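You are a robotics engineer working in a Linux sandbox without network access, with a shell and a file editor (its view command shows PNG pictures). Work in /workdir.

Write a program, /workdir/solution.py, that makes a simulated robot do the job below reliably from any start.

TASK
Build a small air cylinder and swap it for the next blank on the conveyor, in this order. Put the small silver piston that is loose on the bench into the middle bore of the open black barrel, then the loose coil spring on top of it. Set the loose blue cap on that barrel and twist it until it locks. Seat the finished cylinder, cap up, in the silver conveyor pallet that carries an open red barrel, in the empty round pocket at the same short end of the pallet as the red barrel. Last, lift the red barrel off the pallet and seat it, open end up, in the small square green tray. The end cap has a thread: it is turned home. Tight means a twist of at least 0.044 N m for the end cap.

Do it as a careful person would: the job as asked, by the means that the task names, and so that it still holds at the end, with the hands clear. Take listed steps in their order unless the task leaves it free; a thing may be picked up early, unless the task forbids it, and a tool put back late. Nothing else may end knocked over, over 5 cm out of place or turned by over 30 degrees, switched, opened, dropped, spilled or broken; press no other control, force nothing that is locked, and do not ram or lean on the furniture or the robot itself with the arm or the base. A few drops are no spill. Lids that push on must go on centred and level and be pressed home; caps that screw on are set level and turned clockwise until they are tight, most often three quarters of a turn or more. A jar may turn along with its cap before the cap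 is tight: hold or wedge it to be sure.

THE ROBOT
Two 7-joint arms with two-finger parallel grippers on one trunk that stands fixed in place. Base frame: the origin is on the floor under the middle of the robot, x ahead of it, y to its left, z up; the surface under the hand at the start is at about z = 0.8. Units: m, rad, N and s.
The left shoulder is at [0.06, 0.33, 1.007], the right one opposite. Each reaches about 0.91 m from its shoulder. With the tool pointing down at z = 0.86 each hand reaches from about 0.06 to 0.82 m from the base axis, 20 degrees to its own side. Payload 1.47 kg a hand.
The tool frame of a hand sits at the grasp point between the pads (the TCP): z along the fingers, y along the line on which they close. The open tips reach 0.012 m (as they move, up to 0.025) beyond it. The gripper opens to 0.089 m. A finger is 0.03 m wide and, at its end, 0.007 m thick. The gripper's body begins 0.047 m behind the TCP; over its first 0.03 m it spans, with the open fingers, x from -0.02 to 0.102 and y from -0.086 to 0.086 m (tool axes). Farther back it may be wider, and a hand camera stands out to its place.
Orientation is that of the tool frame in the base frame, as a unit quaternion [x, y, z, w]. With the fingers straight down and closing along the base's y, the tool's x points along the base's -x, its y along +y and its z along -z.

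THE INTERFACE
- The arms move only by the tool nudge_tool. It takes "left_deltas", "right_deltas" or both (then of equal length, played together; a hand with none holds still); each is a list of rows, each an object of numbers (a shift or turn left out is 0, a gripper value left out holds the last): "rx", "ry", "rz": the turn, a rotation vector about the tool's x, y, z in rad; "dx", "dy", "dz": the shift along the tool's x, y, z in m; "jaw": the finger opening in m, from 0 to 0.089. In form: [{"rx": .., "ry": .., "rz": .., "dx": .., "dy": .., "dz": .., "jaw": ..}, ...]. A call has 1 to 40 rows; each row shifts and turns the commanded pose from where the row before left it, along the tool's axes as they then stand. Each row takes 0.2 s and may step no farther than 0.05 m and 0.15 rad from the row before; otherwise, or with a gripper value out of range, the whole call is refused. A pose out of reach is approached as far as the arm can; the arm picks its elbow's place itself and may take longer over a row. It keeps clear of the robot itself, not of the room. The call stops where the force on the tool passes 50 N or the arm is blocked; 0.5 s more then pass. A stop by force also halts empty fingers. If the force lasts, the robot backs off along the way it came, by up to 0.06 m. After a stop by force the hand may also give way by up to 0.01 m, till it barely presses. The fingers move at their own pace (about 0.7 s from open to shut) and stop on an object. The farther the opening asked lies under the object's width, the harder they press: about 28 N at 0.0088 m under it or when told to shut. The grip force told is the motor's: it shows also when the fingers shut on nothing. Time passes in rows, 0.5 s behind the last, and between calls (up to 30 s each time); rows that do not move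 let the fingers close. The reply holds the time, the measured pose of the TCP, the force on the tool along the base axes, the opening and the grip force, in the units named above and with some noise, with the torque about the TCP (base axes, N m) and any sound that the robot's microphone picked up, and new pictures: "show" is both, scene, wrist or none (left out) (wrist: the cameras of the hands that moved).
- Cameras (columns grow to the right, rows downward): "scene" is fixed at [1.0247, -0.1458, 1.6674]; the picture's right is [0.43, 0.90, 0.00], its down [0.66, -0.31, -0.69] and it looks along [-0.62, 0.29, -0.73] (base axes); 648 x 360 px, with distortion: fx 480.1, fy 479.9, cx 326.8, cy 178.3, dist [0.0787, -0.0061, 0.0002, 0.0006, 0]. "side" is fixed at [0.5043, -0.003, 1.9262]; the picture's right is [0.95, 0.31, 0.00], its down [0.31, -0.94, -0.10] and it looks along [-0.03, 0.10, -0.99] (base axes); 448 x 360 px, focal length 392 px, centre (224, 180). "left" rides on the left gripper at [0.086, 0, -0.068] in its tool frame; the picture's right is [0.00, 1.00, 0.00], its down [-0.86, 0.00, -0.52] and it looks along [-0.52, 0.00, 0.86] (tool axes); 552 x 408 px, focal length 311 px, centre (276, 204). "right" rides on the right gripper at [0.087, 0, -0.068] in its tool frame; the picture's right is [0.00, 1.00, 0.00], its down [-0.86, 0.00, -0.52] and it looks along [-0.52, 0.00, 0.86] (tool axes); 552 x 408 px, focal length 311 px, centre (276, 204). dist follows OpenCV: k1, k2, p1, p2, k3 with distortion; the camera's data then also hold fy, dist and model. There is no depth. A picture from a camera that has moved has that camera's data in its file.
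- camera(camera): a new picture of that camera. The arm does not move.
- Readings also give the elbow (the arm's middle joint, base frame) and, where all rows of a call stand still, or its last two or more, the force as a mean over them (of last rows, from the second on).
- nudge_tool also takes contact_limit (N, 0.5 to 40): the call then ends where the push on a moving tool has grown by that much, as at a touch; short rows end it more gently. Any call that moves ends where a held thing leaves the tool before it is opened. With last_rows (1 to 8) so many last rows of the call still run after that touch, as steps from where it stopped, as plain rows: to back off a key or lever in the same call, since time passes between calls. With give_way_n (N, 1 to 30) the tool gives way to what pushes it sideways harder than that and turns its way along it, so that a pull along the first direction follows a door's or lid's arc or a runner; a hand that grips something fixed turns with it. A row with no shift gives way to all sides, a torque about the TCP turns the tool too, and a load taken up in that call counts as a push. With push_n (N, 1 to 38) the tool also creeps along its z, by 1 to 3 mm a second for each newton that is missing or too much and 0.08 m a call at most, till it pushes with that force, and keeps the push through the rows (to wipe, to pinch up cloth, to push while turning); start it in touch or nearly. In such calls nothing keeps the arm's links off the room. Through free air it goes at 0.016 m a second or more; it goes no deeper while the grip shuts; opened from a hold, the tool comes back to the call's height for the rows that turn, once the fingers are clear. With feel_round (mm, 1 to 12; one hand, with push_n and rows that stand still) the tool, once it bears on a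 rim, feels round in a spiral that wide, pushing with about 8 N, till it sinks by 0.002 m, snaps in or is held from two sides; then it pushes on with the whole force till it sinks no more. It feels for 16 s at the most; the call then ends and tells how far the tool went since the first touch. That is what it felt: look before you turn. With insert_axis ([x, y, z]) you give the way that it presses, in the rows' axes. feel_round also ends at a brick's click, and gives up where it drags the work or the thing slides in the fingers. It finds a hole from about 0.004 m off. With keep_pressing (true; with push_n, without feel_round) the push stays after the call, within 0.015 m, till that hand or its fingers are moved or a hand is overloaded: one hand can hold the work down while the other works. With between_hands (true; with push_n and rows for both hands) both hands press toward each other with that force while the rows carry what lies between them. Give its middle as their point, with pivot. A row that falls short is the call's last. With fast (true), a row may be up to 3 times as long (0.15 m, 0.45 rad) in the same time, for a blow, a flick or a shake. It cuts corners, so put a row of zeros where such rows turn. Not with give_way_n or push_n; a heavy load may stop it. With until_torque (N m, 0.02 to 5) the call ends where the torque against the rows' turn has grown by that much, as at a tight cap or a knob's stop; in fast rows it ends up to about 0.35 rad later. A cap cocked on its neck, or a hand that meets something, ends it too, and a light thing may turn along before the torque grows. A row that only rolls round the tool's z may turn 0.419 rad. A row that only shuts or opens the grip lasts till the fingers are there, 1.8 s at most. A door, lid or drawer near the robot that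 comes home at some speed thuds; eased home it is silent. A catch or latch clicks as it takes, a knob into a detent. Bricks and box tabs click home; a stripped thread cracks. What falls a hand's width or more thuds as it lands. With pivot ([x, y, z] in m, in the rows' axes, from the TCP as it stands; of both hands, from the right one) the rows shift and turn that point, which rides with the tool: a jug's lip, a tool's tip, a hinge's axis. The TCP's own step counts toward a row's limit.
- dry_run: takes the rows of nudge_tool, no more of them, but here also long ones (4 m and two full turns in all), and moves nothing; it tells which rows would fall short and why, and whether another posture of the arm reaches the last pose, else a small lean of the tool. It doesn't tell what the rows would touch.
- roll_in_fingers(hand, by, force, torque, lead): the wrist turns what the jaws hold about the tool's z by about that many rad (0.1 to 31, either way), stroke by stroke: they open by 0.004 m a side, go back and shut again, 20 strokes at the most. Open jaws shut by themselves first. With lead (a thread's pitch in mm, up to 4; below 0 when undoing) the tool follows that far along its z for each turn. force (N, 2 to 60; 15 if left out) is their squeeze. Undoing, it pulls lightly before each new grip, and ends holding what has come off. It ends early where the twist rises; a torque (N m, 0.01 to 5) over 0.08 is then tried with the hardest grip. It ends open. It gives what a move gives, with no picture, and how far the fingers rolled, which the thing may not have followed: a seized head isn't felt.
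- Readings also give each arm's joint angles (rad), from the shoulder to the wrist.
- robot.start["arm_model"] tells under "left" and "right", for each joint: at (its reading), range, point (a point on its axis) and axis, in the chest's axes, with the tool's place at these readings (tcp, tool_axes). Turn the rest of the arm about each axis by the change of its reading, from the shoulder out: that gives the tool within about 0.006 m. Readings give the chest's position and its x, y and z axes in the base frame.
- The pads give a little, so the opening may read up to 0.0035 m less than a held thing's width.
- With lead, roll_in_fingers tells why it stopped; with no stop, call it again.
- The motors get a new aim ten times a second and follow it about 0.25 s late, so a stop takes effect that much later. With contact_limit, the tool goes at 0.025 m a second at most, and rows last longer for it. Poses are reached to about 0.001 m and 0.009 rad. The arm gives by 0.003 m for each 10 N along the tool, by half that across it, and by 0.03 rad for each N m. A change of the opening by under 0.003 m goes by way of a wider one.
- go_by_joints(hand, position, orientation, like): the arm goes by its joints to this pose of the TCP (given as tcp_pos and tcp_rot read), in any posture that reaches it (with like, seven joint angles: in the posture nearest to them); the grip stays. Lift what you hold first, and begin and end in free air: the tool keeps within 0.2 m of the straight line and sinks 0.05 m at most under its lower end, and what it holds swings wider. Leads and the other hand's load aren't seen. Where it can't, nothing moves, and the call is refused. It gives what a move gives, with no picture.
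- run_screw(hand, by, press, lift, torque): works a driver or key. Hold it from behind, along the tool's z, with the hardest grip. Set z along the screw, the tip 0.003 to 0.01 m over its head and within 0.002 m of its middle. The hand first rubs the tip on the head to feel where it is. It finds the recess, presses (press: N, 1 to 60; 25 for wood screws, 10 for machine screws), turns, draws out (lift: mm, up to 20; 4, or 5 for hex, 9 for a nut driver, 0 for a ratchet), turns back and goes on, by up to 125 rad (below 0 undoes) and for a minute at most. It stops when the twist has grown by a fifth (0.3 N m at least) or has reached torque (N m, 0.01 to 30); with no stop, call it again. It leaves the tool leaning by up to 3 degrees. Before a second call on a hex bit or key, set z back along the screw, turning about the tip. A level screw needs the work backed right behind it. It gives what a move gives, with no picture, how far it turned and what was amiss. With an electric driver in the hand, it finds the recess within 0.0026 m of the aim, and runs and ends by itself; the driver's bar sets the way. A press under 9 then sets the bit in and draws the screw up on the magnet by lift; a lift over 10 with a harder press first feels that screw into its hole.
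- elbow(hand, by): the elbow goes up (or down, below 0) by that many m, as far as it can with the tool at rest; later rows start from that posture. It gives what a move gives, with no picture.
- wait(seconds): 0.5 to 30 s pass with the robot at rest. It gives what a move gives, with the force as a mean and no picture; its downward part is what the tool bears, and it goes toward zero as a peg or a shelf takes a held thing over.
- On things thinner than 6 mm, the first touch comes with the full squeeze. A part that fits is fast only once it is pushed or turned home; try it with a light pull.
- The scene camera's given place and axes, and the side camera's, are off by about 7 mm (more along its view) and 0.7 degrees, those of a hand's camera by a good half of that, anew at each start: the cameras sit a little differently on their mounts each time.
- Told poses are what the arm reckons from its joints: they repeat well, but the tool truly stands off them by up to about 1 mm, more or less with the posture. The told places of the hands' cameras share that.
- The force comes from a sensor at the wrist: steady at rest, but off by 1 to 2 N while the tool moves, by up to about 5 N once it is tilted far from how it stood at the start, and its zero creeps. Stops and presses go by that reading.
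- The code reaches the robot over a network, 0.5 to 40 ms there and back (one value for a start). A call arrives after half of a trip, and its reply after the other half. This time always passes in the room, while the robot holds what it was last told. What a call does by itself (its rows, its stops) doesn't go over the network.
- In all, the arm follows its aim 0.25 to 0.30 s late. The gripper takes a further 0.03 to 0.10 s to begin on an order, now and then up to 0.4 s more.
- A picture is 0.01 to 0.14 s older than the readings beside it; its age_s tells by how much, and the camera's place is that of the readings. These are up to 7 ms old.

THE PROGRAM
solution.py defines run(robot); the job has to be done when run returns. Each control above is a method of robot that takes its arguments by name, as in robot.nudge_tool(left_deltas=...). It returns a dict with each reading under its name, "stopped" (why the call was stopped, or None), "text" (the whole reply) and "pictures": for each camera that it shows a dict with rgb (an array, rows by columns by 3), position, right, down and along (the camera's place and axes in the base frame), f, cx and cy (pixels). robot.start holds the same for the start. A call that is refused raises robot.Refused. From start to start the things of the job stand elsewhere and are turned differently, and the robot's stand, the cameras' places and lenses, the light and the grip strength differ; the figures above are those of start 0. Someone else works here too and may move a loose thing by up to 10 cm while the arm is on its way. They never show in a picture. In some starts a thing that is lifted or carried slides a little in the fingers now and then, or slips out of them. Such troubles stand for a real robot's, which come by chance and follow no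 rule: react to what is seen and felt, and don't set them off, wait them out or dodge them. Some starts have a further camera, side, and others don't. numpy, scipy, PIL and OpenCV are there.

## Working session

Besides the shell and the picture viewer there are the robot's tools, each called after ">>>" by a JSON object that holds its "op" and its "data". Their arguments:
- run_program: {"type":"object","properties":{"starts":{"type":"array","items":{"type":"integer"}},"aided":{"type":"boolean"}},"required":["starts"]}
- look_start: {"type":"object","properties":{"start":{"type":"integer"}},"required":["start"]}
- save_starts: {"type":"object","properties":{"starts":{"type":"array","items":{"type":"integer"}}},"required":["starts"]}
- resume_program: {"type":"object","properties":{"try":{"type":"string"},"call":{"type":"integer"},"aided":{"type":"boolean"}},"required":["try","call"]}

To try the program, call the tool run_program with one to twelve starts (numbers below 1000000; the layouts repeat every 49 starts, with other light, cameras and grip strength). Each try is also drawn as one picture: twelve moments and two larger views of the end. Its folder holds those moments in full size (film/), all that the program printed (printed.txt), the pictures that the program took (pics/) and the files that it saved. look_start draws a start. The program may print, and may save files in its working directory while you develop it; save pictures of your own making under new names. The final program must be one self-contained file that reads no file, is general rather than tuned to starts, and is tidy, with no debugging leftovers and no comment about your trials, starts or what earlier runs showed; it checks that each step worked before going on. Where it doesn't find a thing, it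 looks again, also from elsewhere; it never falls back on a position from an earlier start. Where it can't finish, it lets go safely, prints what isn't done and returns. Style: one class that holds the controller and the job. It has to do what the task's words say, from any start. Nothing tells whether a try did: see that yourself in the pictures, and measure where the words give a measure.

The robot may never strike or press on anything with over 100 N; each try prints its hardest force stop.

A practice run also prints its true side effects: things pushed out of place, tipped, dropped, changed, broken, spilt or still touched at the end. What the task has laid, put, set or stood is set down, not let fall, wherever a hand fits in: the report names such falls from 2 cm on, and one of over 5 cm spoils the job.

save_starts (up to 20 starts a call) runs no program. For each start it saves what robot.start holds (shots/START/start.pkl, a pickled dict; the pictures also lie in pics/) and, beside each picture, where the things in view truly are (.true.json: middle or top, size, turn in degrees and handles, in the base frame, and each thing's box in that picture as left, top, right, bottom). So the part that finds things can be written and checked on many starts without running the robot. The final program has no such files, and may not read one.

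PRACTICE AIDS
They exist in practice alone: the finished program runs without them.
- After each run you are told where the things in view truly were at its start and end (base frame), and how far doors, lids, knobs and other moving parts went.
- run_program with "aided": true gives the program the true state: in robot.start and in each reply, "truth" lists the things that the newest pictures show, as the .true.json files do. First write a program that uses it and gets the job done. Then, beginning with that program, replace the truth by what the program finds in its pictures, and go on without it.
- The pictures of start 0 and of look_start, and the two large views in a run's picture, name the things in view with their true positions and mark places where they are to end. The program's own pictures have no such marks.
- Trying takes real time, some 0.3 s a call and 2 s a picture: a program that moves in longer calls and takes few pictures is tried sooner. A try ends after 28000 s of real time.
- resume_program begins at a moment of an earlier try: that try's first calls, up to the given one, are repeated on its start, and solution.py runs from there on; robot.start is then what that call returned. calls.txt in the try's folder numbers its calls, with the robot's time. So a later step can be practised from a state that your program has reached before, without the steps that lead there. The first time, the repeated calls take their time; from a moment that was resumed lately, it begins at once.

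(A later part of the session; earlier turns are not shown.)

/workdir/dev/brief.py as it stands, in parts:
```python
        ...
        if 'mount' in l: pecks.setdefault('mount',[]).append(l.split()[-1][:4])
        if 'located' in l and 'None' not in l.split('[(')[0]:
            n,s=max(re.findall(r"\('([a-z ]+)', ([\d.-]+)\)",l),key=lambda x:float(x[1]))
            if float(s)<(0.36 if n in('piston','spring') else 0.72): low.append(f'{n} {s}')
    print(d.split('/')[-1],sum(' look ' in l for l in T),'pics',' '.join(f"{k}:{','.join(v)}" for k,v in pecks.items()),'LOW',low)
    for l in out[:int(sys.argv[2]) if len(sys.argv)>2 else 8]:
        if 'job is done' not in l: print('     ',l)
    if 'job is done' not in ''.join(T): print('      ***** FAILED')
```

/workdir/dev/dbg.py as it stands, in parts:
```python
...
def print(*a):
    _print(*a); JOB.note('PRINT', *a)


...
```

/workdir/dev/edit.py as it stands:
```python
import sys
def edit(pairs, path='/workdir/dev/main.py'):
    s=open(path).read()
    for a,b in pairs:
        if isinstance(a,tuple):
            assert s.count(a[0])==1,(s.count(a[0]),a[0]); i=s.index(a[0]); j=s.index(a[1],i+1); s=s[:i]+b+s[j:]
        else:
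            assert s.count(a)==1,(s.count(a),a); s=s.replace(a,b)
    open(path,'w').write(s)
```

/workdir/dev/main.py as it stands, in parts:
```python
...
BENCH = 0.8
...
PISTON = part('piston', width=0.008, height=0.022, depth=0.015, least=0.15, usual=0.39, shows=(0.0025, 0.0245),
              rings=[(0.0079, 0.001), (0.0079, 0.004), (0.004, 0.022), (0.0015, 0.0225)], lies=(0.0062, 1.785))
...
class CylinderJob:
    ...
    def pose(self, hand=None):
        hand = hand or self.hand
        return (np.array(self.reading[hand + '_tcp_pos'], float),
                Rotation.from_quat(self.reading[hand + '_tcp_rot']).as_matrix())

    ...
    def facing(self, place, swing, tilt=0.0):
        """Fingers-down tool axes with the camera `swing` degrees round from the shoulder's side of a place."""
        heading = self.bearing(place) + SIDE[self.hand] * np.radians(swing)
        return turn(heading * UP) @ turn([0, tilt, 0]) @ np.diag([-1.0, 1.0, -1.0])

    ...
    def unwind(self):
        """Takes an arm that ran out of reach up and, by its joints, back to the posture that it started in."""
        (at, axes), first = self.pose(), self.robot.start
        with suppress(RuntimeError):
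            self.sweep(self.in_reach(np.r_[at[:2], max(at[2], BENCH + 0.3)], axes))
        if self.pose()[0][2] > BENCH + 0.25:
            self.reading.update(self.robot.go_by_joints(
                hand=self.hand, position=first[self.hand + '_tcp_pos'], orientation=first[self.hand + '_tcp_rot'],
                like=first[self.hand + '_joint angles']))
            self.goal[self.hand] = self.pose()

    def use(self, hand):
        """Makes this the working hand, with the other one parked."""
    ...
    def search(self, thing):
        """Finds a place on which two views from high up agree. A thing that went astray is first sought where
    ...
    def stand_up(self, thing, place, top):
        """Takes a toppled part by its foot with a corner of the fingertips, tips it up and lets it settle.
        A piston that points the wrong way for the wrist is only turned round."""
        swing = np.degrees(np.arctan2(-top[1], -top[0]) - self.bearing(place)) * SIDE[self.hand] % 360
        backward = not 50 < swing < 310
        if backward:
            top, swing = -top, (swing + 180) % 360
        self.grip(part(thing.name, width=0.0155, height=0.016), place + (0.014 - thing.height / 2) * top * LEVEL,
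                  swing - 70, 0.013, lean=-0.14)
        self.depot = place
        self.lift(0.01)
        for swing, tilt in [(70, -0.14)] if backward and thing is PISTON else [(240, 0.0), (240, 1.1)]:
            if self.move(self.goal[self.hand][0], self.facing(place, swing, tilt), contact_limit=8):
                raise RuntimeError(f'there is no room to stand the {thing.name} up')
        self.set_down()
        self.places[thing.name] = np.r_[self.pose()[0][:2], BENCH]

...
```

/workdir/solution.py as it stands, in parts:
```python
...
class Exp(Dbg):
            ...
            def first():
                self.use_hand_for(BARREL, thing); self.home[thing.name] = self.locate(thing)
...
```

```bash
cd /workdir; grep -vE " look |overview of|STEP|PICKED|PECK|found" runs/029_start0/say.txt | cut -c1-150 | head -70
```

```text
  22.1 mount [ 0.9  0.8 -2.8 -1.9 -4.9  8. ] [ 0.3673 -0.0738  0.8   ] 0.9262
  41.2    located piston None [('relief', 0.003), ('piston', 0.23), ('spring', 0.46)]
  41.2 PRINT Trouble: that is the spring, not the piston.
  63.1    located piston [ 0.4442 -0.1923  0.8   ] [('relief', 0.018), ('piston', 0.37), ('spring', 0.25)] off [ 0.2 -0.3] tilt 0
  80.1    located piston [ 0.444 -0.192  0.8  ] [('relief', 0.019), ('piston', 0.4), ('spring', 0.25)] off [ 0. -0.] tilt 0
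 108.3 TOPPLED piston 270
 117.5       NOW small piston [0.445, -0.198, 0.806] tilt 103 was [0.444, -0.192, 0.811]
 140.0    stand up piston [ 0.4448 -0.1969  0.8   ] 100.0 off [-0.2  1.1] tilt 103 yaw -161.0
 156.3 set down call 107 right [0.4447, -0.1917, 0.8383] F [-0.9, 1.2, -1.0] jaw 0.0156 27.7 
 162.9    located piston None [('relief', 0.009), ('piston', 0.11), ('spring', 0.11), ('lying', 0.36)]
 162.9 PRINT Trouble: the piston had toppled.
 172.8       NOW small piston [0.451, -0.198, 0.811] tilt 0 was [0.445, -0.198, 0.806]
 185.9    located piston [ 0.4508 -0.1978  0.8   ] [('relief', 0.015), ('piston', 0.4), ('spring', 0.22)] off [-0.2  0.2] tilt 0
 202.7    located piston [ 0.4507 -0.198   0.8   ] [('relief', 0.014), ('piston', 0.37), ('spring', 0.25)] off [-0.3  0. ] tilt 0
 223.8 STOP call 153 right [0.4445, -0.1912, 0.8416] F [-0.8, 0.6, -0.3] jaw 0.0 22.7 stopped in row 14 (right hand): the held thing left the tool; th
 223.8 PRINT Trouble: the piston slipped out of the fingers.
 232.4       NOW small piston [0.448, -0.19, 0.806] tilt 102 was [0.451, -0.198, 0.811]
 253.9    stand up piston [ 0.447  -0.1893  0.8   ] 165.0 off [-1.   0.7] tilt 102 yaw -102.0
 270.8 set down call 180 right [0.4511, -0.1906, 0.8377] F [0.2, -0.1, -0.2] jaw 0.0153 24.5 
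 276.8    located piston None [('relief', 0.019), ('piston', 0.12), ('spring', 0.12), ('lying', 0.44)]
 276.8 PRINT Trouble: the piston had toppled.
 281.1       NOW small piston [0.454, -0.193, 0.806] tilt 102 was [0.448, -0.19, 0.806]
 294.2    stand up piston [ 0.4534 -0.193   0.8   ] -50.0 off [-0.6  0. ] tilt 102 yaw 42.0
 311.1 set down call 207 right [0.4569, -0.1967, 0.8376] F [-0.6, 0.5, -1.2] jaw 0.0153 25.3 
 317.6    located piston None [('relief', 0.022), ('piston', 0.13), ('spring', 0.19), ('lying', 0.44)]
 317.6 PRINT Trouble: the piston had toppled.
 327.3       NOW small piston [0.463, -0.202, 0.811] tilt 0 was [0.454, -0.193, 0.806]
 341.6    located piston [ 0.4631 -0.2025  0.8   ] [('relief', 0.018), ('piston', 0.39), ('spring', 0.23)] off [ 0.1 -0.5] tilt 0
 368.2 TOPPLED piston 210
 376.0 msg call 242 right [0.4269, -0.1587, 1.0698] F [0.4, -0.5, 0.0] jaw 0.0888 0.0 
 376.0     ['heard: thud']
 376.0       NOW small piston [0.652, -0.072, 0.806] tilt 103 was [0.463, -0.202, 0.811]
 400.5    stand up piston [ 0.4724 -0.1322  0.8   ] -170.0 off [-179.6  -60.2] tilt 103 yaw -153.0
 407.5    located piston None [('relief', 0.021), ('piston', 0.13), ('spring', 0.16), ('lying', 0.29)]
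 407.5 PRINT Trouble: the fingers met something on the way to the piston.
 441.6    stand up piston [ 0.5492 -0.3061  0.8   ] -165.0 off [-102.8 -234.1] tilt 103 yaw -153.0
 455.2    located piston None [('relief', 0.059), ('piston', 0.16), ('spring', 0.17), ('lying', 0.27)]
 455.2 PRINT Trouble: the fingers missed the piston.
 487.5    located piston None [('relief', 0.139)]
 487.5 PRINT Trouble: the piston is not where it was seen.
 505.4    located piston None [('relief', 0.143)]
 505.4 PRINT Trouble: the piston is not where it was seen.
 536.9    located piston None [('relief', 0.089)]
 536.9 PRINT Trouble: the piston is not where it was seen.
 557.7    located spring [ 0.2767 -0.0457  0.8   ] [('relief', 0.003), ('piston', 0.26), ('spring', 0.47)] off [-0.3  0.3] tilt 0
 574.7    located spring [ 0.2766 -0.0459  0.8   ] [('relief', 0.003), ('piston', 0.23), ('spring', 0.49)] off [-0.4  0.1] tilt 0
 594.5 PRINT Trouble: a pose is out of reach.
 605.0 set down call 394 right [0.2769, -0.0462, 0.846] F [0.8, 0.2, -0.6] jaw 0.0153 27.3 
 628.6    located spring [ 0.2768 -0.0458  0.8   ] [('relief', 0.003), ('piston', 0.27), ('spring', 0.48)] off [-0.2  0.2] tilt 0
 628.6    roomiest 120 [0.07, 0.07, 0.03, 0.02, 0.02, 0.05]
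 646.6 PRINT Trouble: a pose is out of reach.
 653.6 set down call 426 right [0.2757, -0.0461, 0.8463] F [0.4, 0.1, -0.3] jaw 0.0153 28.2 
 679.9    located spring [ 0.2762 -0.0443  0.8   ] [('relief', 0.003), ('piston', 0.24), ('spring', 0.49)] off [-0.8 -0.3] tilt 0
 697.7 PRINT Trouble: a pose is out of reach.
 706.7 msg call 457 right [0.22, -0.0383, 1.0692] F [0.5, -0.2, -0.5] jaw 0.0888 0.1 
 706.7     ['heard: thud']
 707.9       NOW coil spring [0.316, -0.045, 0.808] tilt 90 was [0.277, -0.044, 0.808]
 729.6    stand up spring [ 0.315  -0.0446  0.8   ] 5.0 off [-1.   0.4] tilt 90 yaw -85.0
 749.0 set down call 484 right [0.3229, -0.0434, 0.8398] F [-1.3, 1.1, -1.6] jaw 0.0153 27.8 
 756.6    located spring None [('relief', 0.001), ('piston', 0.14), ('spring', 0.17), ('lying', 0.29)]
 756.6 PRINT Trouble: the spring had toppled.
 766.3       NOW coil spring [0.335, -0.047, 0.808] tilt 0 was [0.316, -0.045, 0.808]
 779.4    located spring [ 0.3345 -0.0468  0.8   ] [('relief', 0.007), ('piston', 0.17), ('spring', 0.39)] off [-0.5  0.2] tilt 0
 796.4    located spring [ 0.3344 -0.0471  0.8   ] [('relief', 0.002), ('piston', 0.21), ('spring', 0.37)] off [-0.6 -0.1] tilt 0
 820.0 TOPPLED spring 70
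 824.4       NOW coil spring [0.264, -0.039, 0.808] tilt 90 was [0.335, -0.047, 0.808]
 845.8    stand up spring [ 0.2645 -0.0393  0.8   ] 165.0 off [ 0.5 -0.3] tilt 90 yaw -110.0
 861.8    located spring None [('relief', 0.0), ('piston', 0.11), ('spring', 0.23), ('lying', 0.3)]
 861.8 PRINT Trouble: a pose is out of reach.
 871.6 set down call 563 right [0.2659, -0.0401, 0.8425] F [0.7, 0.3, -0.3] jaw 0.0153 28.3 
```

```bash
cd /workdir; grep -vE " look |overview of|STEP|PICKED|PECK|found" runs/029_start0/say.txt | cut -c1-150 | sed -n '71,130p'; grep -iE "reach|no way" runs/029_start0/calls.txt | cut -c1-260 | head -5
```

```text
 881.7       NOW coil spring [0.27, -0.038, 0.808] tilt 90 was [0.264, -0.039, 0.808]
 894.7    stand up spring [ 0.2714 -0.0389  0.8   ] 170.0 off [ 1.4 -0.9] tilt 90 yaw -105.0
 911.5    located spring None [('relief', 0.0), ('piston', 0.14), ('spring', 0.24), ('lying', 0.28)]
 911.5 PRINT Trouble: a pose is out of reach.
 920.5 set down call 593 right [0.2736, -0.0395, 0.8427] F [0.9, -0.2, -0.5] jaw 0.0153 24.7 
 930.6       NOW coil spring [0.277, -0.04, 0.808] tilt 90 was [0.27, -0.038, 0.808]
 943.6    stand up spring [ 0.2779 -0.0406  0.8   ] 170.0 off [ 0.9 -0.6] tilt 90 yaw -100.0
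 959.9    located spring None [('relief', 0.002), ('piston', 0.15), ('spring', 0.24), ('lying', 0.32)]
 959.9 PRINT Trouble: a pose is out of reach.
 961.5 PRINT Trouble: a pose is out of reach.
 962.2       NOW coil spring [0.284, -0.038, 0.826] tilt 142 was [0.277, -0.04, 0.808]
 963.8 PRINT Trouble: a pose is out of reach.
 974.9 set down call 628 right [0.2781, -0.0396, 0.8431] F [0.9, 0.0, -0.3] jaw 0.0153 25.7 
 985.4       NOW coil spring [0.283, -0.04, 0.808] tilt 90 was [0.284, -0.038, 0.826]
 998.5    stand up spring [ 0.2835 -0.0405  0.8   ] 170.0 off [ 0.5 -0.5] tilt 90 yaw -100.0
1015.3 set down call 654 right [0.2761, -0.0394, 0.8387] F [-0.7, 0.2, -1.9] jaw 0.0153 25.1 
1023.5    located spring None [('relief', 0.003), ('piston', 0.14), ('spring', 0.25), ('lying', 0.31)]
1023.5 PRINT Trouble: the spring had toppled.
1033.4       NOW coil spring [0.282, -0.039, 0.808] tilt 180 was [0.283, -0.04, 0.808]
1046.5    located spring [ 0.2812 -0.0383  0.8   ] [('relief', 0.003), ('piston', 0.23), ('spring', 0.44)] off [-0.8  0.7] tilt 180
1075.5 TOPPLED spring 270
1084.7       NOW coil spring [0.284, -0.053, 0.808] tilt 90 was [0.282, -0.039, 0.808]
1105.8    stand up spring [ 0.2838 -0.0521  0.8   ] 140.0 off [-0.2  0.9] tilt 90 yaw 54.0
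1122.0 set down call 714 right [0.2777, -0.0477, 0.8377] F [-0.5, -0.1, -2.0] jaw 0.0153 27.3 
1128.5    located spring None [('relief', 0.003), ('piston', 0.15), ('spring', 0.23), ('lying', 0.3)]
1128.5 PRINT Trouble: the spring had toppled.
1138.4       NOW coil spring [0.29, -0.05, 0.808] tilt 180 was [0.284, -0.053, 0.808]
1151.4    located spring [ 0.2893 -0.0495  0.8   ] [('relief', 0.005), ('piston', 0.2), ('spring', 0.41)] off [-0.7  0.5] tilt 180
1168.2    located spring [ 0.29   -0.0496  0.8   ] [('relief', 0.004), ('piston', 0.26), ('spring', 0.47)] off [-0.   0.4] tilt 180
1196.3 TOPPLED spring 210
1205.2       NOW coil spring [0.287, -0.042, 0.808] tilt 90 was [0.29, -0.05, 0.808]
1227.7    stand up spring [ 0.2866 -0.0422  0.8   ] 20.0 off [-0.4 -0.2] tilt 90 yaw 114.0
1243.9 set down call 792 right [0.2952, -0.0397, 0.8387] F [-0.9, 0.8, -1.4] jaw 0.0153 27.5 
1250.3    located spring None [('relief', 0.003), ('piston', 0.1), ('spring', 0.16), ('lying', 0.33)]
1250.3 PRINT Trouble: the spring had toppled.
1260.1       NOW coil spring [0.307, -0.042, 0.808] tilt 0 was [0.287, -0.042, 0.808]
1274.3    located spring [ 0.3058 -0.0415  0.8   ] [('relief', 0.005), ('piston', 0.14), ('spring', 0.36), ('lying', 0.15)] off [-1.2  0.5] tilt 0
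```

```bash
cd /workdir/dev; cat > /tmp/e.py <<'E'
from edit import edit
edit([
('''        for swing, tilt in [(70, -0.14)] if backward and thing is PISTON else [(240, 0.0), (240, 1.1)]:
''','''        wrists = {swing: place - 0.25 * self.facing(place, swing, 1.1)[:, 2] for swing in range(240, 300, 15)}
        aside = next((swing for swing, wrist in wrists.items() if np.hypot(*wrist[:2]) > 0.15), 300)
        for swing, tilt in [(70, -0.14)] if backward and thing is PISTON else [(aside, 0.0), (aside, 1.1)]:
'''),
('''        if self.pose()[0][2] > BENCH + 0.25:
            self.reading.update(self.robot.go_by_joints(
                hand=self.hand, position=first[self.hand + '_tcp_pos'], orientation=first[self.hand + '_tcp_rot'],
                like=first[self.hand + '_joint angles']))
            self.goal[self.hand] = self.pose()
''','''        if self.pose()[0][2] > BENCH + 0.25:
            with suppress(self.robot.Refused):
                self.reading.update(self.robot.go_by_joints(
                    hand=self.hand, position=first[self.hand + '_tcp_pos'], orientation=first[self.hand + '_tcp_rot'],
                    like=first[self.hand + '_joint angles']))
            self.goal[self.hand] = self.pose()
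'''),
])
edit([
(("        if 'located' in l and 'None'","    print(d.split"),'''        if 'located' in l and 'None' not in l.split('[(')[0]:
            n,s=max([x for x in re.findall(r"\\('([a-z ]+)', ([\\d.-]+)\\)",l) if x[0] not in('relief','lying')],key=lambda x:float(x[1]))
            if float(s)<(0.33 if n in('piston','spring') else 0.72): low.append(f'{n} {s}')
        m=re.search(r"'relief', ([\\d.]+)",l)
        if m and float(m.group(1))>0.03: low.append('relief '+m.group(1))
'''),
("if 'job is done' not in l: print","if 'job is done' not in l and 'that is the' not in l: print"),
],'/workdir/dev/brief.py')
E
PYTHONPATH=. python /tmp/e.py; cat main.py dbg.py > ../solution.py; python -c "exec(open('../solution.py').read())"; awk 'length>120' main.py; cp main.py main_v5.py
```

```text
(no output)
```

>>> {"op": "run_program", "data": {"starts": [11,18,21,26,36,42], "aided": true}}

```text
start 11: the program ran to its end; ended at 482 s after 346 calls; force stops 0; side effects: none; picture: runs/030_start11/film.png
truly, at the start (base frame, m): small piston middle [0.423, -0.032, 0.811], turned 38.0 degrees; barrel black top [0.343, -0.153, 0.802], turned -163.0 degrees; coil spring middle [0.427, -0.348, 0.808], turned -71.0 degrees; narrow-bore barrel middle [0.343, -0.153, 0.812], turned -126.0 degrees; pallet 07 front left pocket top [0.711, 0.224, 0.965], turned -90.0 degrees; wide-bore barrel middle [0.711, 0.158, 0.977], turned -80.0 degrees; green sample tray top [0.535, -0.093, 0.804], turned -177.0 degrees; end cap middle [0.465, -0.25, 0.804], turned -90.0 degrees; green sample tray middle [0.535, -0.093, 0.805], turned -177.0 degrees
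truly, at the end (base frame, m): small piston middle [0.712, 0.224, 0.978], turned 88.0 degrees; barrel black top [0.712, 0.225, 0.967], turned -117.0 degrees; coil spring middle [0.712, 0.225, 0.98], turned 12.0 degrees; narrow-bore barrel middle [0.712, 0.225, 0.977], turned -80.0 degrees; pallet 07 front left pocket top [0.711, 0.224, 0.965], turned -90.0 degrees; wide-bore barrel middle [0.533, -0.09, 0.819], turned -111.0 degrees; green sample tray top [0.534, -0.091, 0.804], turned -176.0 degrees
truly, parts that move: breaker box door turns from 0 (shut) to 100 (open) degrees: 0 at the start, 0 to 0 on the way, 0 at the end; left data plug front screw turns from 0 (shut) to 720 (open) degrees: 0 at the start, 0 to 0 on the way, 0 at the end; belt start button slides from 0 (shut) to 3 (open) mm: -0 at the start, -0 to -0 on the way, -0 at the end; right data plug front screw turns from 0 (shut) to 720 (open) degrees: 0 at the start, 0 to 0 on the way, 0 at the end; belt direction switch turns from 0 (shut) to 90 (open) degrees: 0 at the start, 0 to 0 on the way, 0 at the end; belt stop button slides from 0 (shut) to 3 (open) mm: -0 at the start, -0 to -0 on the way, -0 at the end; main switch turns from 0 (shut) to 90 (open) degrees: 90 at the start, 90 to 90 on the way, 90 at the end; cap feed button slides from 0 (shut) to 3 (open) mm: -0 at the start, -0 to -0 on the way, -0 at the end
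Trouble: the red barrel does not sit in the tray.
The job is done.

start 18: the program ran to its end; ended at 428 s after 277 calls; force stops 0; side effects: none; picture: runs/030_start18/film.png
truly, at the start (base frame, m): small piston middle [0.419, -0.297, 0.811], turned -18.0 degrees; barrel black top [0.503, -0.11, 0.802], turned 12.0 degrees; coil spring middle [0.453, -0.288, 0.808], turned 169.0 degrees; narrow-bore barrel middle [0.503, -0.11, 0.812], turned 49.0 degrees; pallet 07 front left pocket top [0.761, 0.224, 0.965], turned -90.0 degrees; wide-bore barrel middle [0.761, 0.158, 0.977], turned -80.0 degrees; green sample tray top [0.572, -0.006, 0.804], turned 56.0 degrees; green sample tray middle [0.572, -0.006, 0.805], turned 56.0 degrees
truly, at the end (base frame, m): small piston middle [0.761, 0.224, 0.978], turned 33.0 degrees; barrel black top [0.761, 0.225, 0.967], turned 43.0 degrees; coil spring middle [0.761, 0.225, 0.98], turned -135.0 degrees; narrow-bore barrel middle [0.761, 0.225, 0.977], turned 80.0 degrees; pallet 07 front left pocket top [0.761, 0.224, 0.965], turned -90.0 degrees; wide-bore barrel middle [0.573, -0.006, 0.816], turned -100.0 degrees; green sample tray top [0.572, -0.006, 0.804], turned 56.0 degrees
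truly, parts that move: left data plug front screw turns from 0 (shut) to 720 (open) degrees: 0 at the start, 0 to 0 on the way, 0 at the end; breaker box door turns from 0 (shut) to 100 (open) degrees: 0 at the start, 0 to 0 on the way, 0 at the end; main switch turns from 0 (shut) to 90 (open) degrees: 90 at the start, 90 to 90 on the way, 90 at the end; right data plug front screw turns from 0 (shut) to 720 (open) degrees: 0 at the start, 0 to 0 on the way, 0 at the end; right data plug back screw turns from 0 (shut) to 720 (open) degrees: 0 at the start, 0 to 0 on the way, 0 at the end; belt start button slides from 0 (shut) to 3 (open) mm: -0 at the start, -0 to -0 on the way, -0 at the end; belt stop button slides from 0 (shut) to 3 (open) mm: -0 at the start, -0 to -0 on the way, -0 at the end; cap feed button slides from 0 (shut) to 3 (open) mm: -0 at the start, -0 to -0 on the way, -0 at the end
The job is done.

start 21: the program ran to its end; ended at 1561 s after 1081 calls; force stops 1, the hardest at 50 N; side effects: none; picture: runs/030_start21/film.png
truly, at the start (base frame, m): small piston middle [0.449, 0.196, 0.811], turned -45.0 degrees; barrel black top [0.414, 0.272, 0.802], turned -47.0 degrees; coil spring middle [0.271, 0.206, 0.808], turned 27.0 degrees; narrow-bore barrel middle [0.414, 0.272, 0.812], turned -10.0 degrees; pallet 07 front left pocket top [0.344, 0.732, 0.965], turned -45.0 degrees; wide-bore barrel middle [0.391, 0.685, 0.977], turned -35.0 degrees; green sample tray top [0.463, 0.407, 0.804], turned -67.0 degrees; end cap middle [0.408, 0.125, 0.804], turned -45.0 degrees; relay module middle [0.475, 0.299, 0.821], turned -33.0 degrees
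truly, at the end (base frame, m): small piston middle [0.343, 0.731, 0.978], turned 5.0 degrees; barrel black top [0.343, 0.731, 0.967], turned 7.0 degrees; narrow-bore barrel middle [0.343, 0.731, 0.977], turned 44.0 degrees; pallet 07 front left pocket top [0.343, 0.731, 0.965], turned -45.0 degrees; wide-bore barrel middle [0.463, 0.406, 0.816], turned -70.0 degrees; green sample tray top [0.463, 0.407, 0.804], turned -67.0 degrees; end cap middle [0.343, 0.731, 0.99], turned 53.0 degrees; workpiece pallet middle [0.406, 0.747, 0.951], turned -45.0 degrees; left data plug front screw middle [0.515, 0.531, 0.864], turned to 0.0 degrees (shut 0.0, open 720.0); left data plug back screw middle [0.549, 0.565, 0.864], turned to 0.0 degrees (shut 0.0, open 720.0); left data plug middle [0.532, 0.548, 0.856], turned -45.0 degrees
truly, parts that move: left data plug front screw turns from 0 (shut) to 720 (open) degrees: 0 at the start, 0 to 0 on the way, 0 at the end; circuit breaker turns from 0 (shut) to 50 (open) degrees: 50 at the start, 50 to 50 on the way, 50 at the end; breaker box door turns from 0 (shut) to 100 (open) degrees: 0 at the start, 0 to 0 on the way, 0 at the end; belt start button slides from 0 (shut) to 3 (open) mm: -0 at the start, -0 to -0 on the way, -0 at the end; right data plug front screw turns from 0 (shut) to 720 (open) degrees: 0 at the start, 0 to 0 on the way, 0 at the end; main switch turns from 0 (shut) to 90 (open) degrees: 90 at the start, 90 to 90 on the way, 90 at the end; right data plug back screw turns from 0 (shut) to 720 (open) degrees: 0 at the start, 0 to 0 on the way, 0 at the end; belt stop button slides from 0 (shut) to 3 (open) mm: -0 at the start, -0 to -0 on the way, -0 at the end
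Trouble: that is the spring, not the piston.
Trouble: the cap slipped out of the fingers.
Trouble: the cylinder did not go into the pocket.
Trouble: the tray is not where it was seen.
Trouble: the tray is nowhere to be seen.
Trouble: the tray is nowhere to be seen.
Trouble: the tray is nowhere to be seen.
Trouble: the tray is nowhere to be seen.
Trouble: the tray is nowhere to be seen.
Trouble: the tray is nowhere to be seen.
Trouble: the tray is nowhere to be seen.
Trouble: the tray is nowhere to be seen.
Trouble: the tray is nowhere to be seen.
Trouble: the tray is nowhere to be seen.
Trouble: the tray is nowhere to be seen.
Trouble: the tray is nowhere to be seen.
Trouble: the tray is nowhere to be seen.
Not done: seating the red barrel in the tray.

start 26: the program ran to its end; ended at 388 s after 268 calls; force stops 0; side effects: none; picture: runs/030_start26/film.png
truly, at the start (base frame, m): small piston middle [0.406, 0.011, 0.811], turned -175.0 degrees; barrel black top [0.372, -0.047, 0.802], turned 29.0 degrees; coil spring middle [0.478, -0.309, 0.808], turned 55.0 degrees; narrow-bore barrel middle [0.372, -0.047, 0.812], turned 66.0 degrees; pallet 07 front left pocket top [0.711, 0.324, 0.965], turned -90.0 degrees; wide-bore barrel middle [0.711, 0.258, 0.977], turned -80.0 degrees; green sample tray top [0.57, 0.075, 0.804], turned -115.0 degrees; relay module middle [0.485, -0.075, 0.821], turned -78.0 degrees; end cap middle [0.315, -0.15, 0.804], turned -90.0 degrees
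truly, at the end (base frame, m): barrel black top [0.711, 0.325, 0.967], turned 74.0 degrees; narrow-bore barrel middle [0.711, 0.325, 0.977], turned 111.0 degrees; pallet 07 front left pocket top [0.711, 0.324, 0.965], turned -90.0 degrees; wide-bore barrel middle [0.57, 0.076, 0.816], turned -100.0 degrees; green sample tray top [0.57, 0.075, 0.804], turned -115.0 degrees; spring feed button middle [0.555, -0.539, 0.854], slid to -0.0 (shut 0.0, open 0.003); cap feed button middle [0.555, -0.491, 0.854], slid to -0.0 (shut 0.0, open 0.003); belt stop button middle [0.555, -0.443, 0.854], slid to -0.0 (shut 0.0, open 0.003); belt start button middle [0.555, -0.395, 0.854], slid to -0.0 (shut 0.0, open 0.003)
truly, parts that move: breaker box door turns from 0 (shut) to 100 (open) degrees: 0 at the start, 0 to 0 on the way, 0 at the end; left data plug front screw turns from 0 (shut) to 720 (open) degrees: 0 at the start, 0 to 0 on the way, 0 at the end; belt start button slides from 0 (shut) to 3 (open) mm: -0 at the start, -0 to -0 on the way, -0 at the end; right data plug front screw turns from 0 (shut) to 720 (open) degrees: 0 at the start, 0 to 0 on the way, 0 at the end; belt stop button slides from 0 (shut) to 3 (open) mm: -0 at the start, -0 to -0 on the way, -0 at the end; main switch turns from 0 (shut) to 90 (open) degrees: 90 at the start, 90 to 90 on the way, 90 at the end; cap feed button slides from 0 (shut) to 3 (open) mm: -0 at the start, -0 to -0 on the way, -0 at the end; belt direction switch turns from 0 (shut) to 90 (open) degrees: 0 at the start, 0 to 0 on the way, 0 at the end
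The job is done.

start 36: the program ran to its end; ended at 1474 s after 984 calls; force stops 0; side effects: module tipped; module was pushed out of place; picture: runs/030_start36/film.png
truly, at the start (base frame, m): small piston middle [0.265, -0.319, 0.811], turned 73.0 degrees; barrel black top [0.371, -0.145, 0.802], turned -14.0 degrees; coil spring middle [0.281, -0.409, 0.808], turned -33.0 degrees; narrow-bore barrel middle [0.371, -0.145, 0.812], turned 23.0 degrees; pallet 07 front left pocket top [0.711, 0.224, 0.965], turned -90.0 degrees; wide-bore barrel middle [0.711, 0.158, 0.977], turned -80.0 degrees; green sample tray top [0.592, -0.183, 0.804], turned 153.0 degrees
truly, at the end (base frame, m): small piston middle [0.712, 0.224, 0.978], turned 133.0 degrees; barrel black top [0.712, 0.224, 0.967], turned 26.0 degrees; narrow-bore barrel middle [0.712, 0.224, 0.977], turned 63.0 degrees; pallet 07 front left pocket top [0.711, 0.224, 0.965], turned -90.0 degrees; wide-bore barrel middle [0.592, -0.181, 0.816], turned -140.0 degrees; green sample tray top [0.591, -0.181, 0.804], turned 150.0 degrees
truly, parts that move: breaker box door turns from 0 (shut) to 100 (open) degrees: 0 at the start, 0 to 0 on the way, 0 at the end; belt start button slides from 0 (shut) to 3 (open) mm: -0 at the start, -0 to -0 on the way, -0 at the end; right data plug front screw turns from 0 (shut) to 720 (open) degrees: 0 at the start, 0 to 0 on the way, 0 at the end; belt stop button slides from 0 (shut) to 3 (open) mm: -0 at the start, -0 to -0 on the way, -0 at the end; main switch turns from 0 (shut) to 90 (open) degrees: 90 at the start, 90 to 90 on the way, 90 at the end; cap feed button slides from 0 (shut) to 3 (open) mm: -0 at the start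, -0 to -0 on the way, -0 at the end; spring feed button slides from 0 (shut) to 3 (open) mm: -0 at the start, -0 to -0 on the way, -0 at the end; pallet stop switch turns from 0 (shut) to 90 (open) degrees: 0 at the start, 0 to 0 on the way, 0 at the end
Trouble: the red barrel did not go into the tray.
Trouble: the tray is not where it was seen.
Trouble: the tray is nowhere to be seen.
Trouble: the tray is nowhere to be seen.
Trouble: the tray is nowhere to be seen.
Trouble: the tray is nowhere to be seen.
Trouble: the tray is nowhere to be seen.
Trouble: the tray is nowhere to be seen.
Trouble: the tray is nowhere to be seen.
Trouble: the tray is nowhere to be seen.
Trouble: the tray is nowhere to be seen.
Trouble: the tray is nowhere to be seen.
Trouble: the tray is nowhere to be seen.
Trouble: the tray is nowhere to be seen.
Not done: seating the red barrel in the tray.

start 42: the program ran to its end; ended at 408 s after 287 calls; force stops 0; side effects: none; picture: runs/030_start42/film.png
truly, at the start (base frame, m): small piston middle [0.287, -0.196, 0.811], turned -87.0 degrees; barrel black top [0.32, 0.008, 0.802], turned 80.0 degrees; coil spring middle [0.441, 0.038, 0.808], turned -80.0 degrees; narrow-bore barrel middle [0.32, 0.008, 0.812], turned 117.0 degrees; pallet 07 front left pocket top [0.711, 0.324, 0.965], turned -90.0 degrees; wide-bore barrel middle [0.711, 0.258, 0.977], turned -80.0 degrees; green sample tray top [0.517, 0.1, 0.804], turned 82.0 degrees; end cap middle [0.43, -0.089, 0.804], turned -90.0 degrees; relay module middle [0.6, -0.014, 0.821], turned -78.0 degrees
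truly, at the end (base frame, m): barrel black top [0.712, 0.324, 0.967], turned 121.0 degrees; narrow-bore barrel middle [0.712, 0.324, 0.977], turned 158.0 degrees; pallet 07 front left pocket top [0.711, 0.324, 0.965], turned -90.0 degrees; wide-bore barrel middle [0.517, 0.101, 0.816], turned -97.0 degrees; green sample tray top [0.517, 0.1, 0.804], turned 82.0 degrees; belt stop button middle [0.555, -0.443, 0.854], slid to -0.0 (shut 0.0, open 0.003); belt start button middle [0.555, -0.395, 0.854], slid to -0.0 (shut 0.0, open 0.003)
truly, parts that move: breaker box door turns from 0 (shut) to 100 (open) degrees: 0 at the start, 0 to 0 on the way, 0 at the end; circuit breaker turns from 0 (shut) to 50 (open) degrees: 50 at the start, 50 to 50 on the way, 50 at the end; left data plug front screw turns from 0 (shut) to 720 (open) degrees: 0 at the start, 0 to 0 on the way, 0 at the end; left data plug back screw turns from 0 (shut) to 720 (open) degrees: 0 at the start, 0 to 0 on the way, 0 at the end; belt start button slides from 0 (shut) to 3 (open) mm: -0 at the start, -0 to -0 on the way, -0 at the end; right data plug front screw turns from 0 (shut) to 720 (open) degrees: 0 at the start, 0 to 0 on the way, 0 at the end; main switch turns from 0 (shut) to 90 (open) degrees: 90 at the start, 90 to 90 on the way, 90 at the end; belt stop button slides from 0 (shut) to 3 (open) mm: -0 at the start, -0 to -0 on the way, -0 at the end
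Trouble: the black barrel is not where it was seen.
Trouble: that is the spring, not the piston.
The job is done.
```

```bash
cd /workdir; python dev/brief.py 030
```

```text
030_start11 68 pics mount:0.92,0.94 way:0.09,0.37,0.11 piston:17.9 top:-0.2,-0.3,0.43,0.23 bore:1.25,0.87 spring:22.9,22.5,22.8,22.8,22.9,22.9,22.9,18.0 cap:22.8 twist:48.2,1.18 cylinder:166.0 red:20.6,20.1,20.8,20.7,21.0,18.7,19.1,17.7,4.8 LOW ['red barrel 0.62']
      416.3       NOW wide-bore barrel [0.534, -0.088, 0.821] tilt 7 was [0.532, -0.089, 0.823]
      428.9       NOW wide-bore barrel [0.533, -0.091, 0.819] tilt 9 was [0.532, -0.085, 0.821]
      436.2 PRINT Trouble: the red barrel does not sit in the tray.
030_start18 55 pics mount:0.90,0.96 way:0.88,0.51,0.09 piston:22.8,17.9 top:-0.0,0.01,3.83,0.83,0.73 bore:1.29,0.87 spring:18.4 cap:24.6,24.8,24.4,21.7 twist:48.1,2.27 cylinder:171.9,165.0 red:3.6 LOW []
030_start21 320 pics mount:0.92 way:0.13,0.11,0.11,0.11 piston:22.8,17.9 top:0.31,0.41,4.13,4.23,0.83,0.93 bore:1.26,0.95 spring:19.2 cap:24.6,24.5,23.6,25.6,25.8,25.9,25.5,22.2 twist:48.0,1.26 cylinder:172.7,172.9,173.3,172.6,173.0,174.8,176.8,179.7,179.5,180.0,179.2,179.6,179.8,179.4,179.4,180.1,179.3,7.9,179.5,179.7,172.9 red:3.4 LOW []
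      262.7 STOP call 184 left [0.4151, 0.2701, 0.8577] F [0.0, 0.3, 3.1] jaw 0.0289 0.1 stopped in row 4 (left hand): the force on the tool passed its limit at 50 N (the readings are from after the stop); the commanded
      262.7 PRINT Trouble: the cap slipped out of the fingers.
      497.8       NOW small piston [0.343, 0.734, 0.981] tilt 7 was [0.346, 0.733, 0.979]
      497.8       NOW coil spring [0.343, 0.734, 0.983] tilt 7 was [0.346, 0.733, 0.981]
      497.8       NOW narrow-bore barrel [0.342, 0.733, 0.98] tilt 7 was [0.345, 0.733, 0.978]
      497.8       NOW end cap [0.341, 0.734, 0.992] tilt 7 was [0.345, 0.732, 0.99]
      568.5 PRINT Trouble: the cylinder did not go into the pocket.
      ***** FAILED
030_start26 55 pics mount:0.93,0.96 piston:17.3 top:0.01,0.11,3.83,0.83,0.63 bore:1.28,0.82 way:0.43,0.06 spring:18.1 cap:25.2,24.5,21.7 twist:47.3,0.93 cylinder:171.7,165.3 red:3.5 LOW []
030_start36 291 pics mount:0.92,0.95 way:0.42,0.52,0.03 piston:17.7 top:0.21,0.11,3.83,0.43,0.73 bore:1.29,0.91 spring:21.2,18.1 cap:24.5,24.8,25.1,25.1,21.6 twist:47.0,1.01 cylinder:166.0 red:9.3,11.4,11.2,11.3,11.0,11.3,11.2,11.4,11.2,11.2,11.0,10.8,11.1,11.2,13.7,13.4,13.7,9.5,4.2 LOW []
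      514.5 PRINT Trouble: the red barrel did not go into the tray.
      521.1       NOW relay module [0.453, -0.178, 0.814] tilt 90 was [0.492, -0.175, 0.821]
      566.4 PRINT Trouble: the tray is not where it was seen.
      643.8 PRINT Trouble: the tray is nowhere to be seen.
      721.5 PRINT Trouble: the tray is nowhere to be seen.
      798.9 PRINT Trouble: the tray is nowhere to be seen.
      872.0 PRINT Trouble: the tray is nowhere to be seen.
      944.7 PRINT Trouble: the tray is nowhere to be seen.
      ***** FAILED
030_start42 69 pics mount:0.12,0.92,0.98 way:0.09,0.37,0.11,0.13 piston:18.1 top:0.31,0.31,1.13,1.03 bore:1.24,0.99 spring:19.1 cap:24.5 twist:47.2,2.03 cylinder:165.2 red:5.4 LOW []
      22.8 PRINT Trouble: the black barrel is not where it was seen.
```

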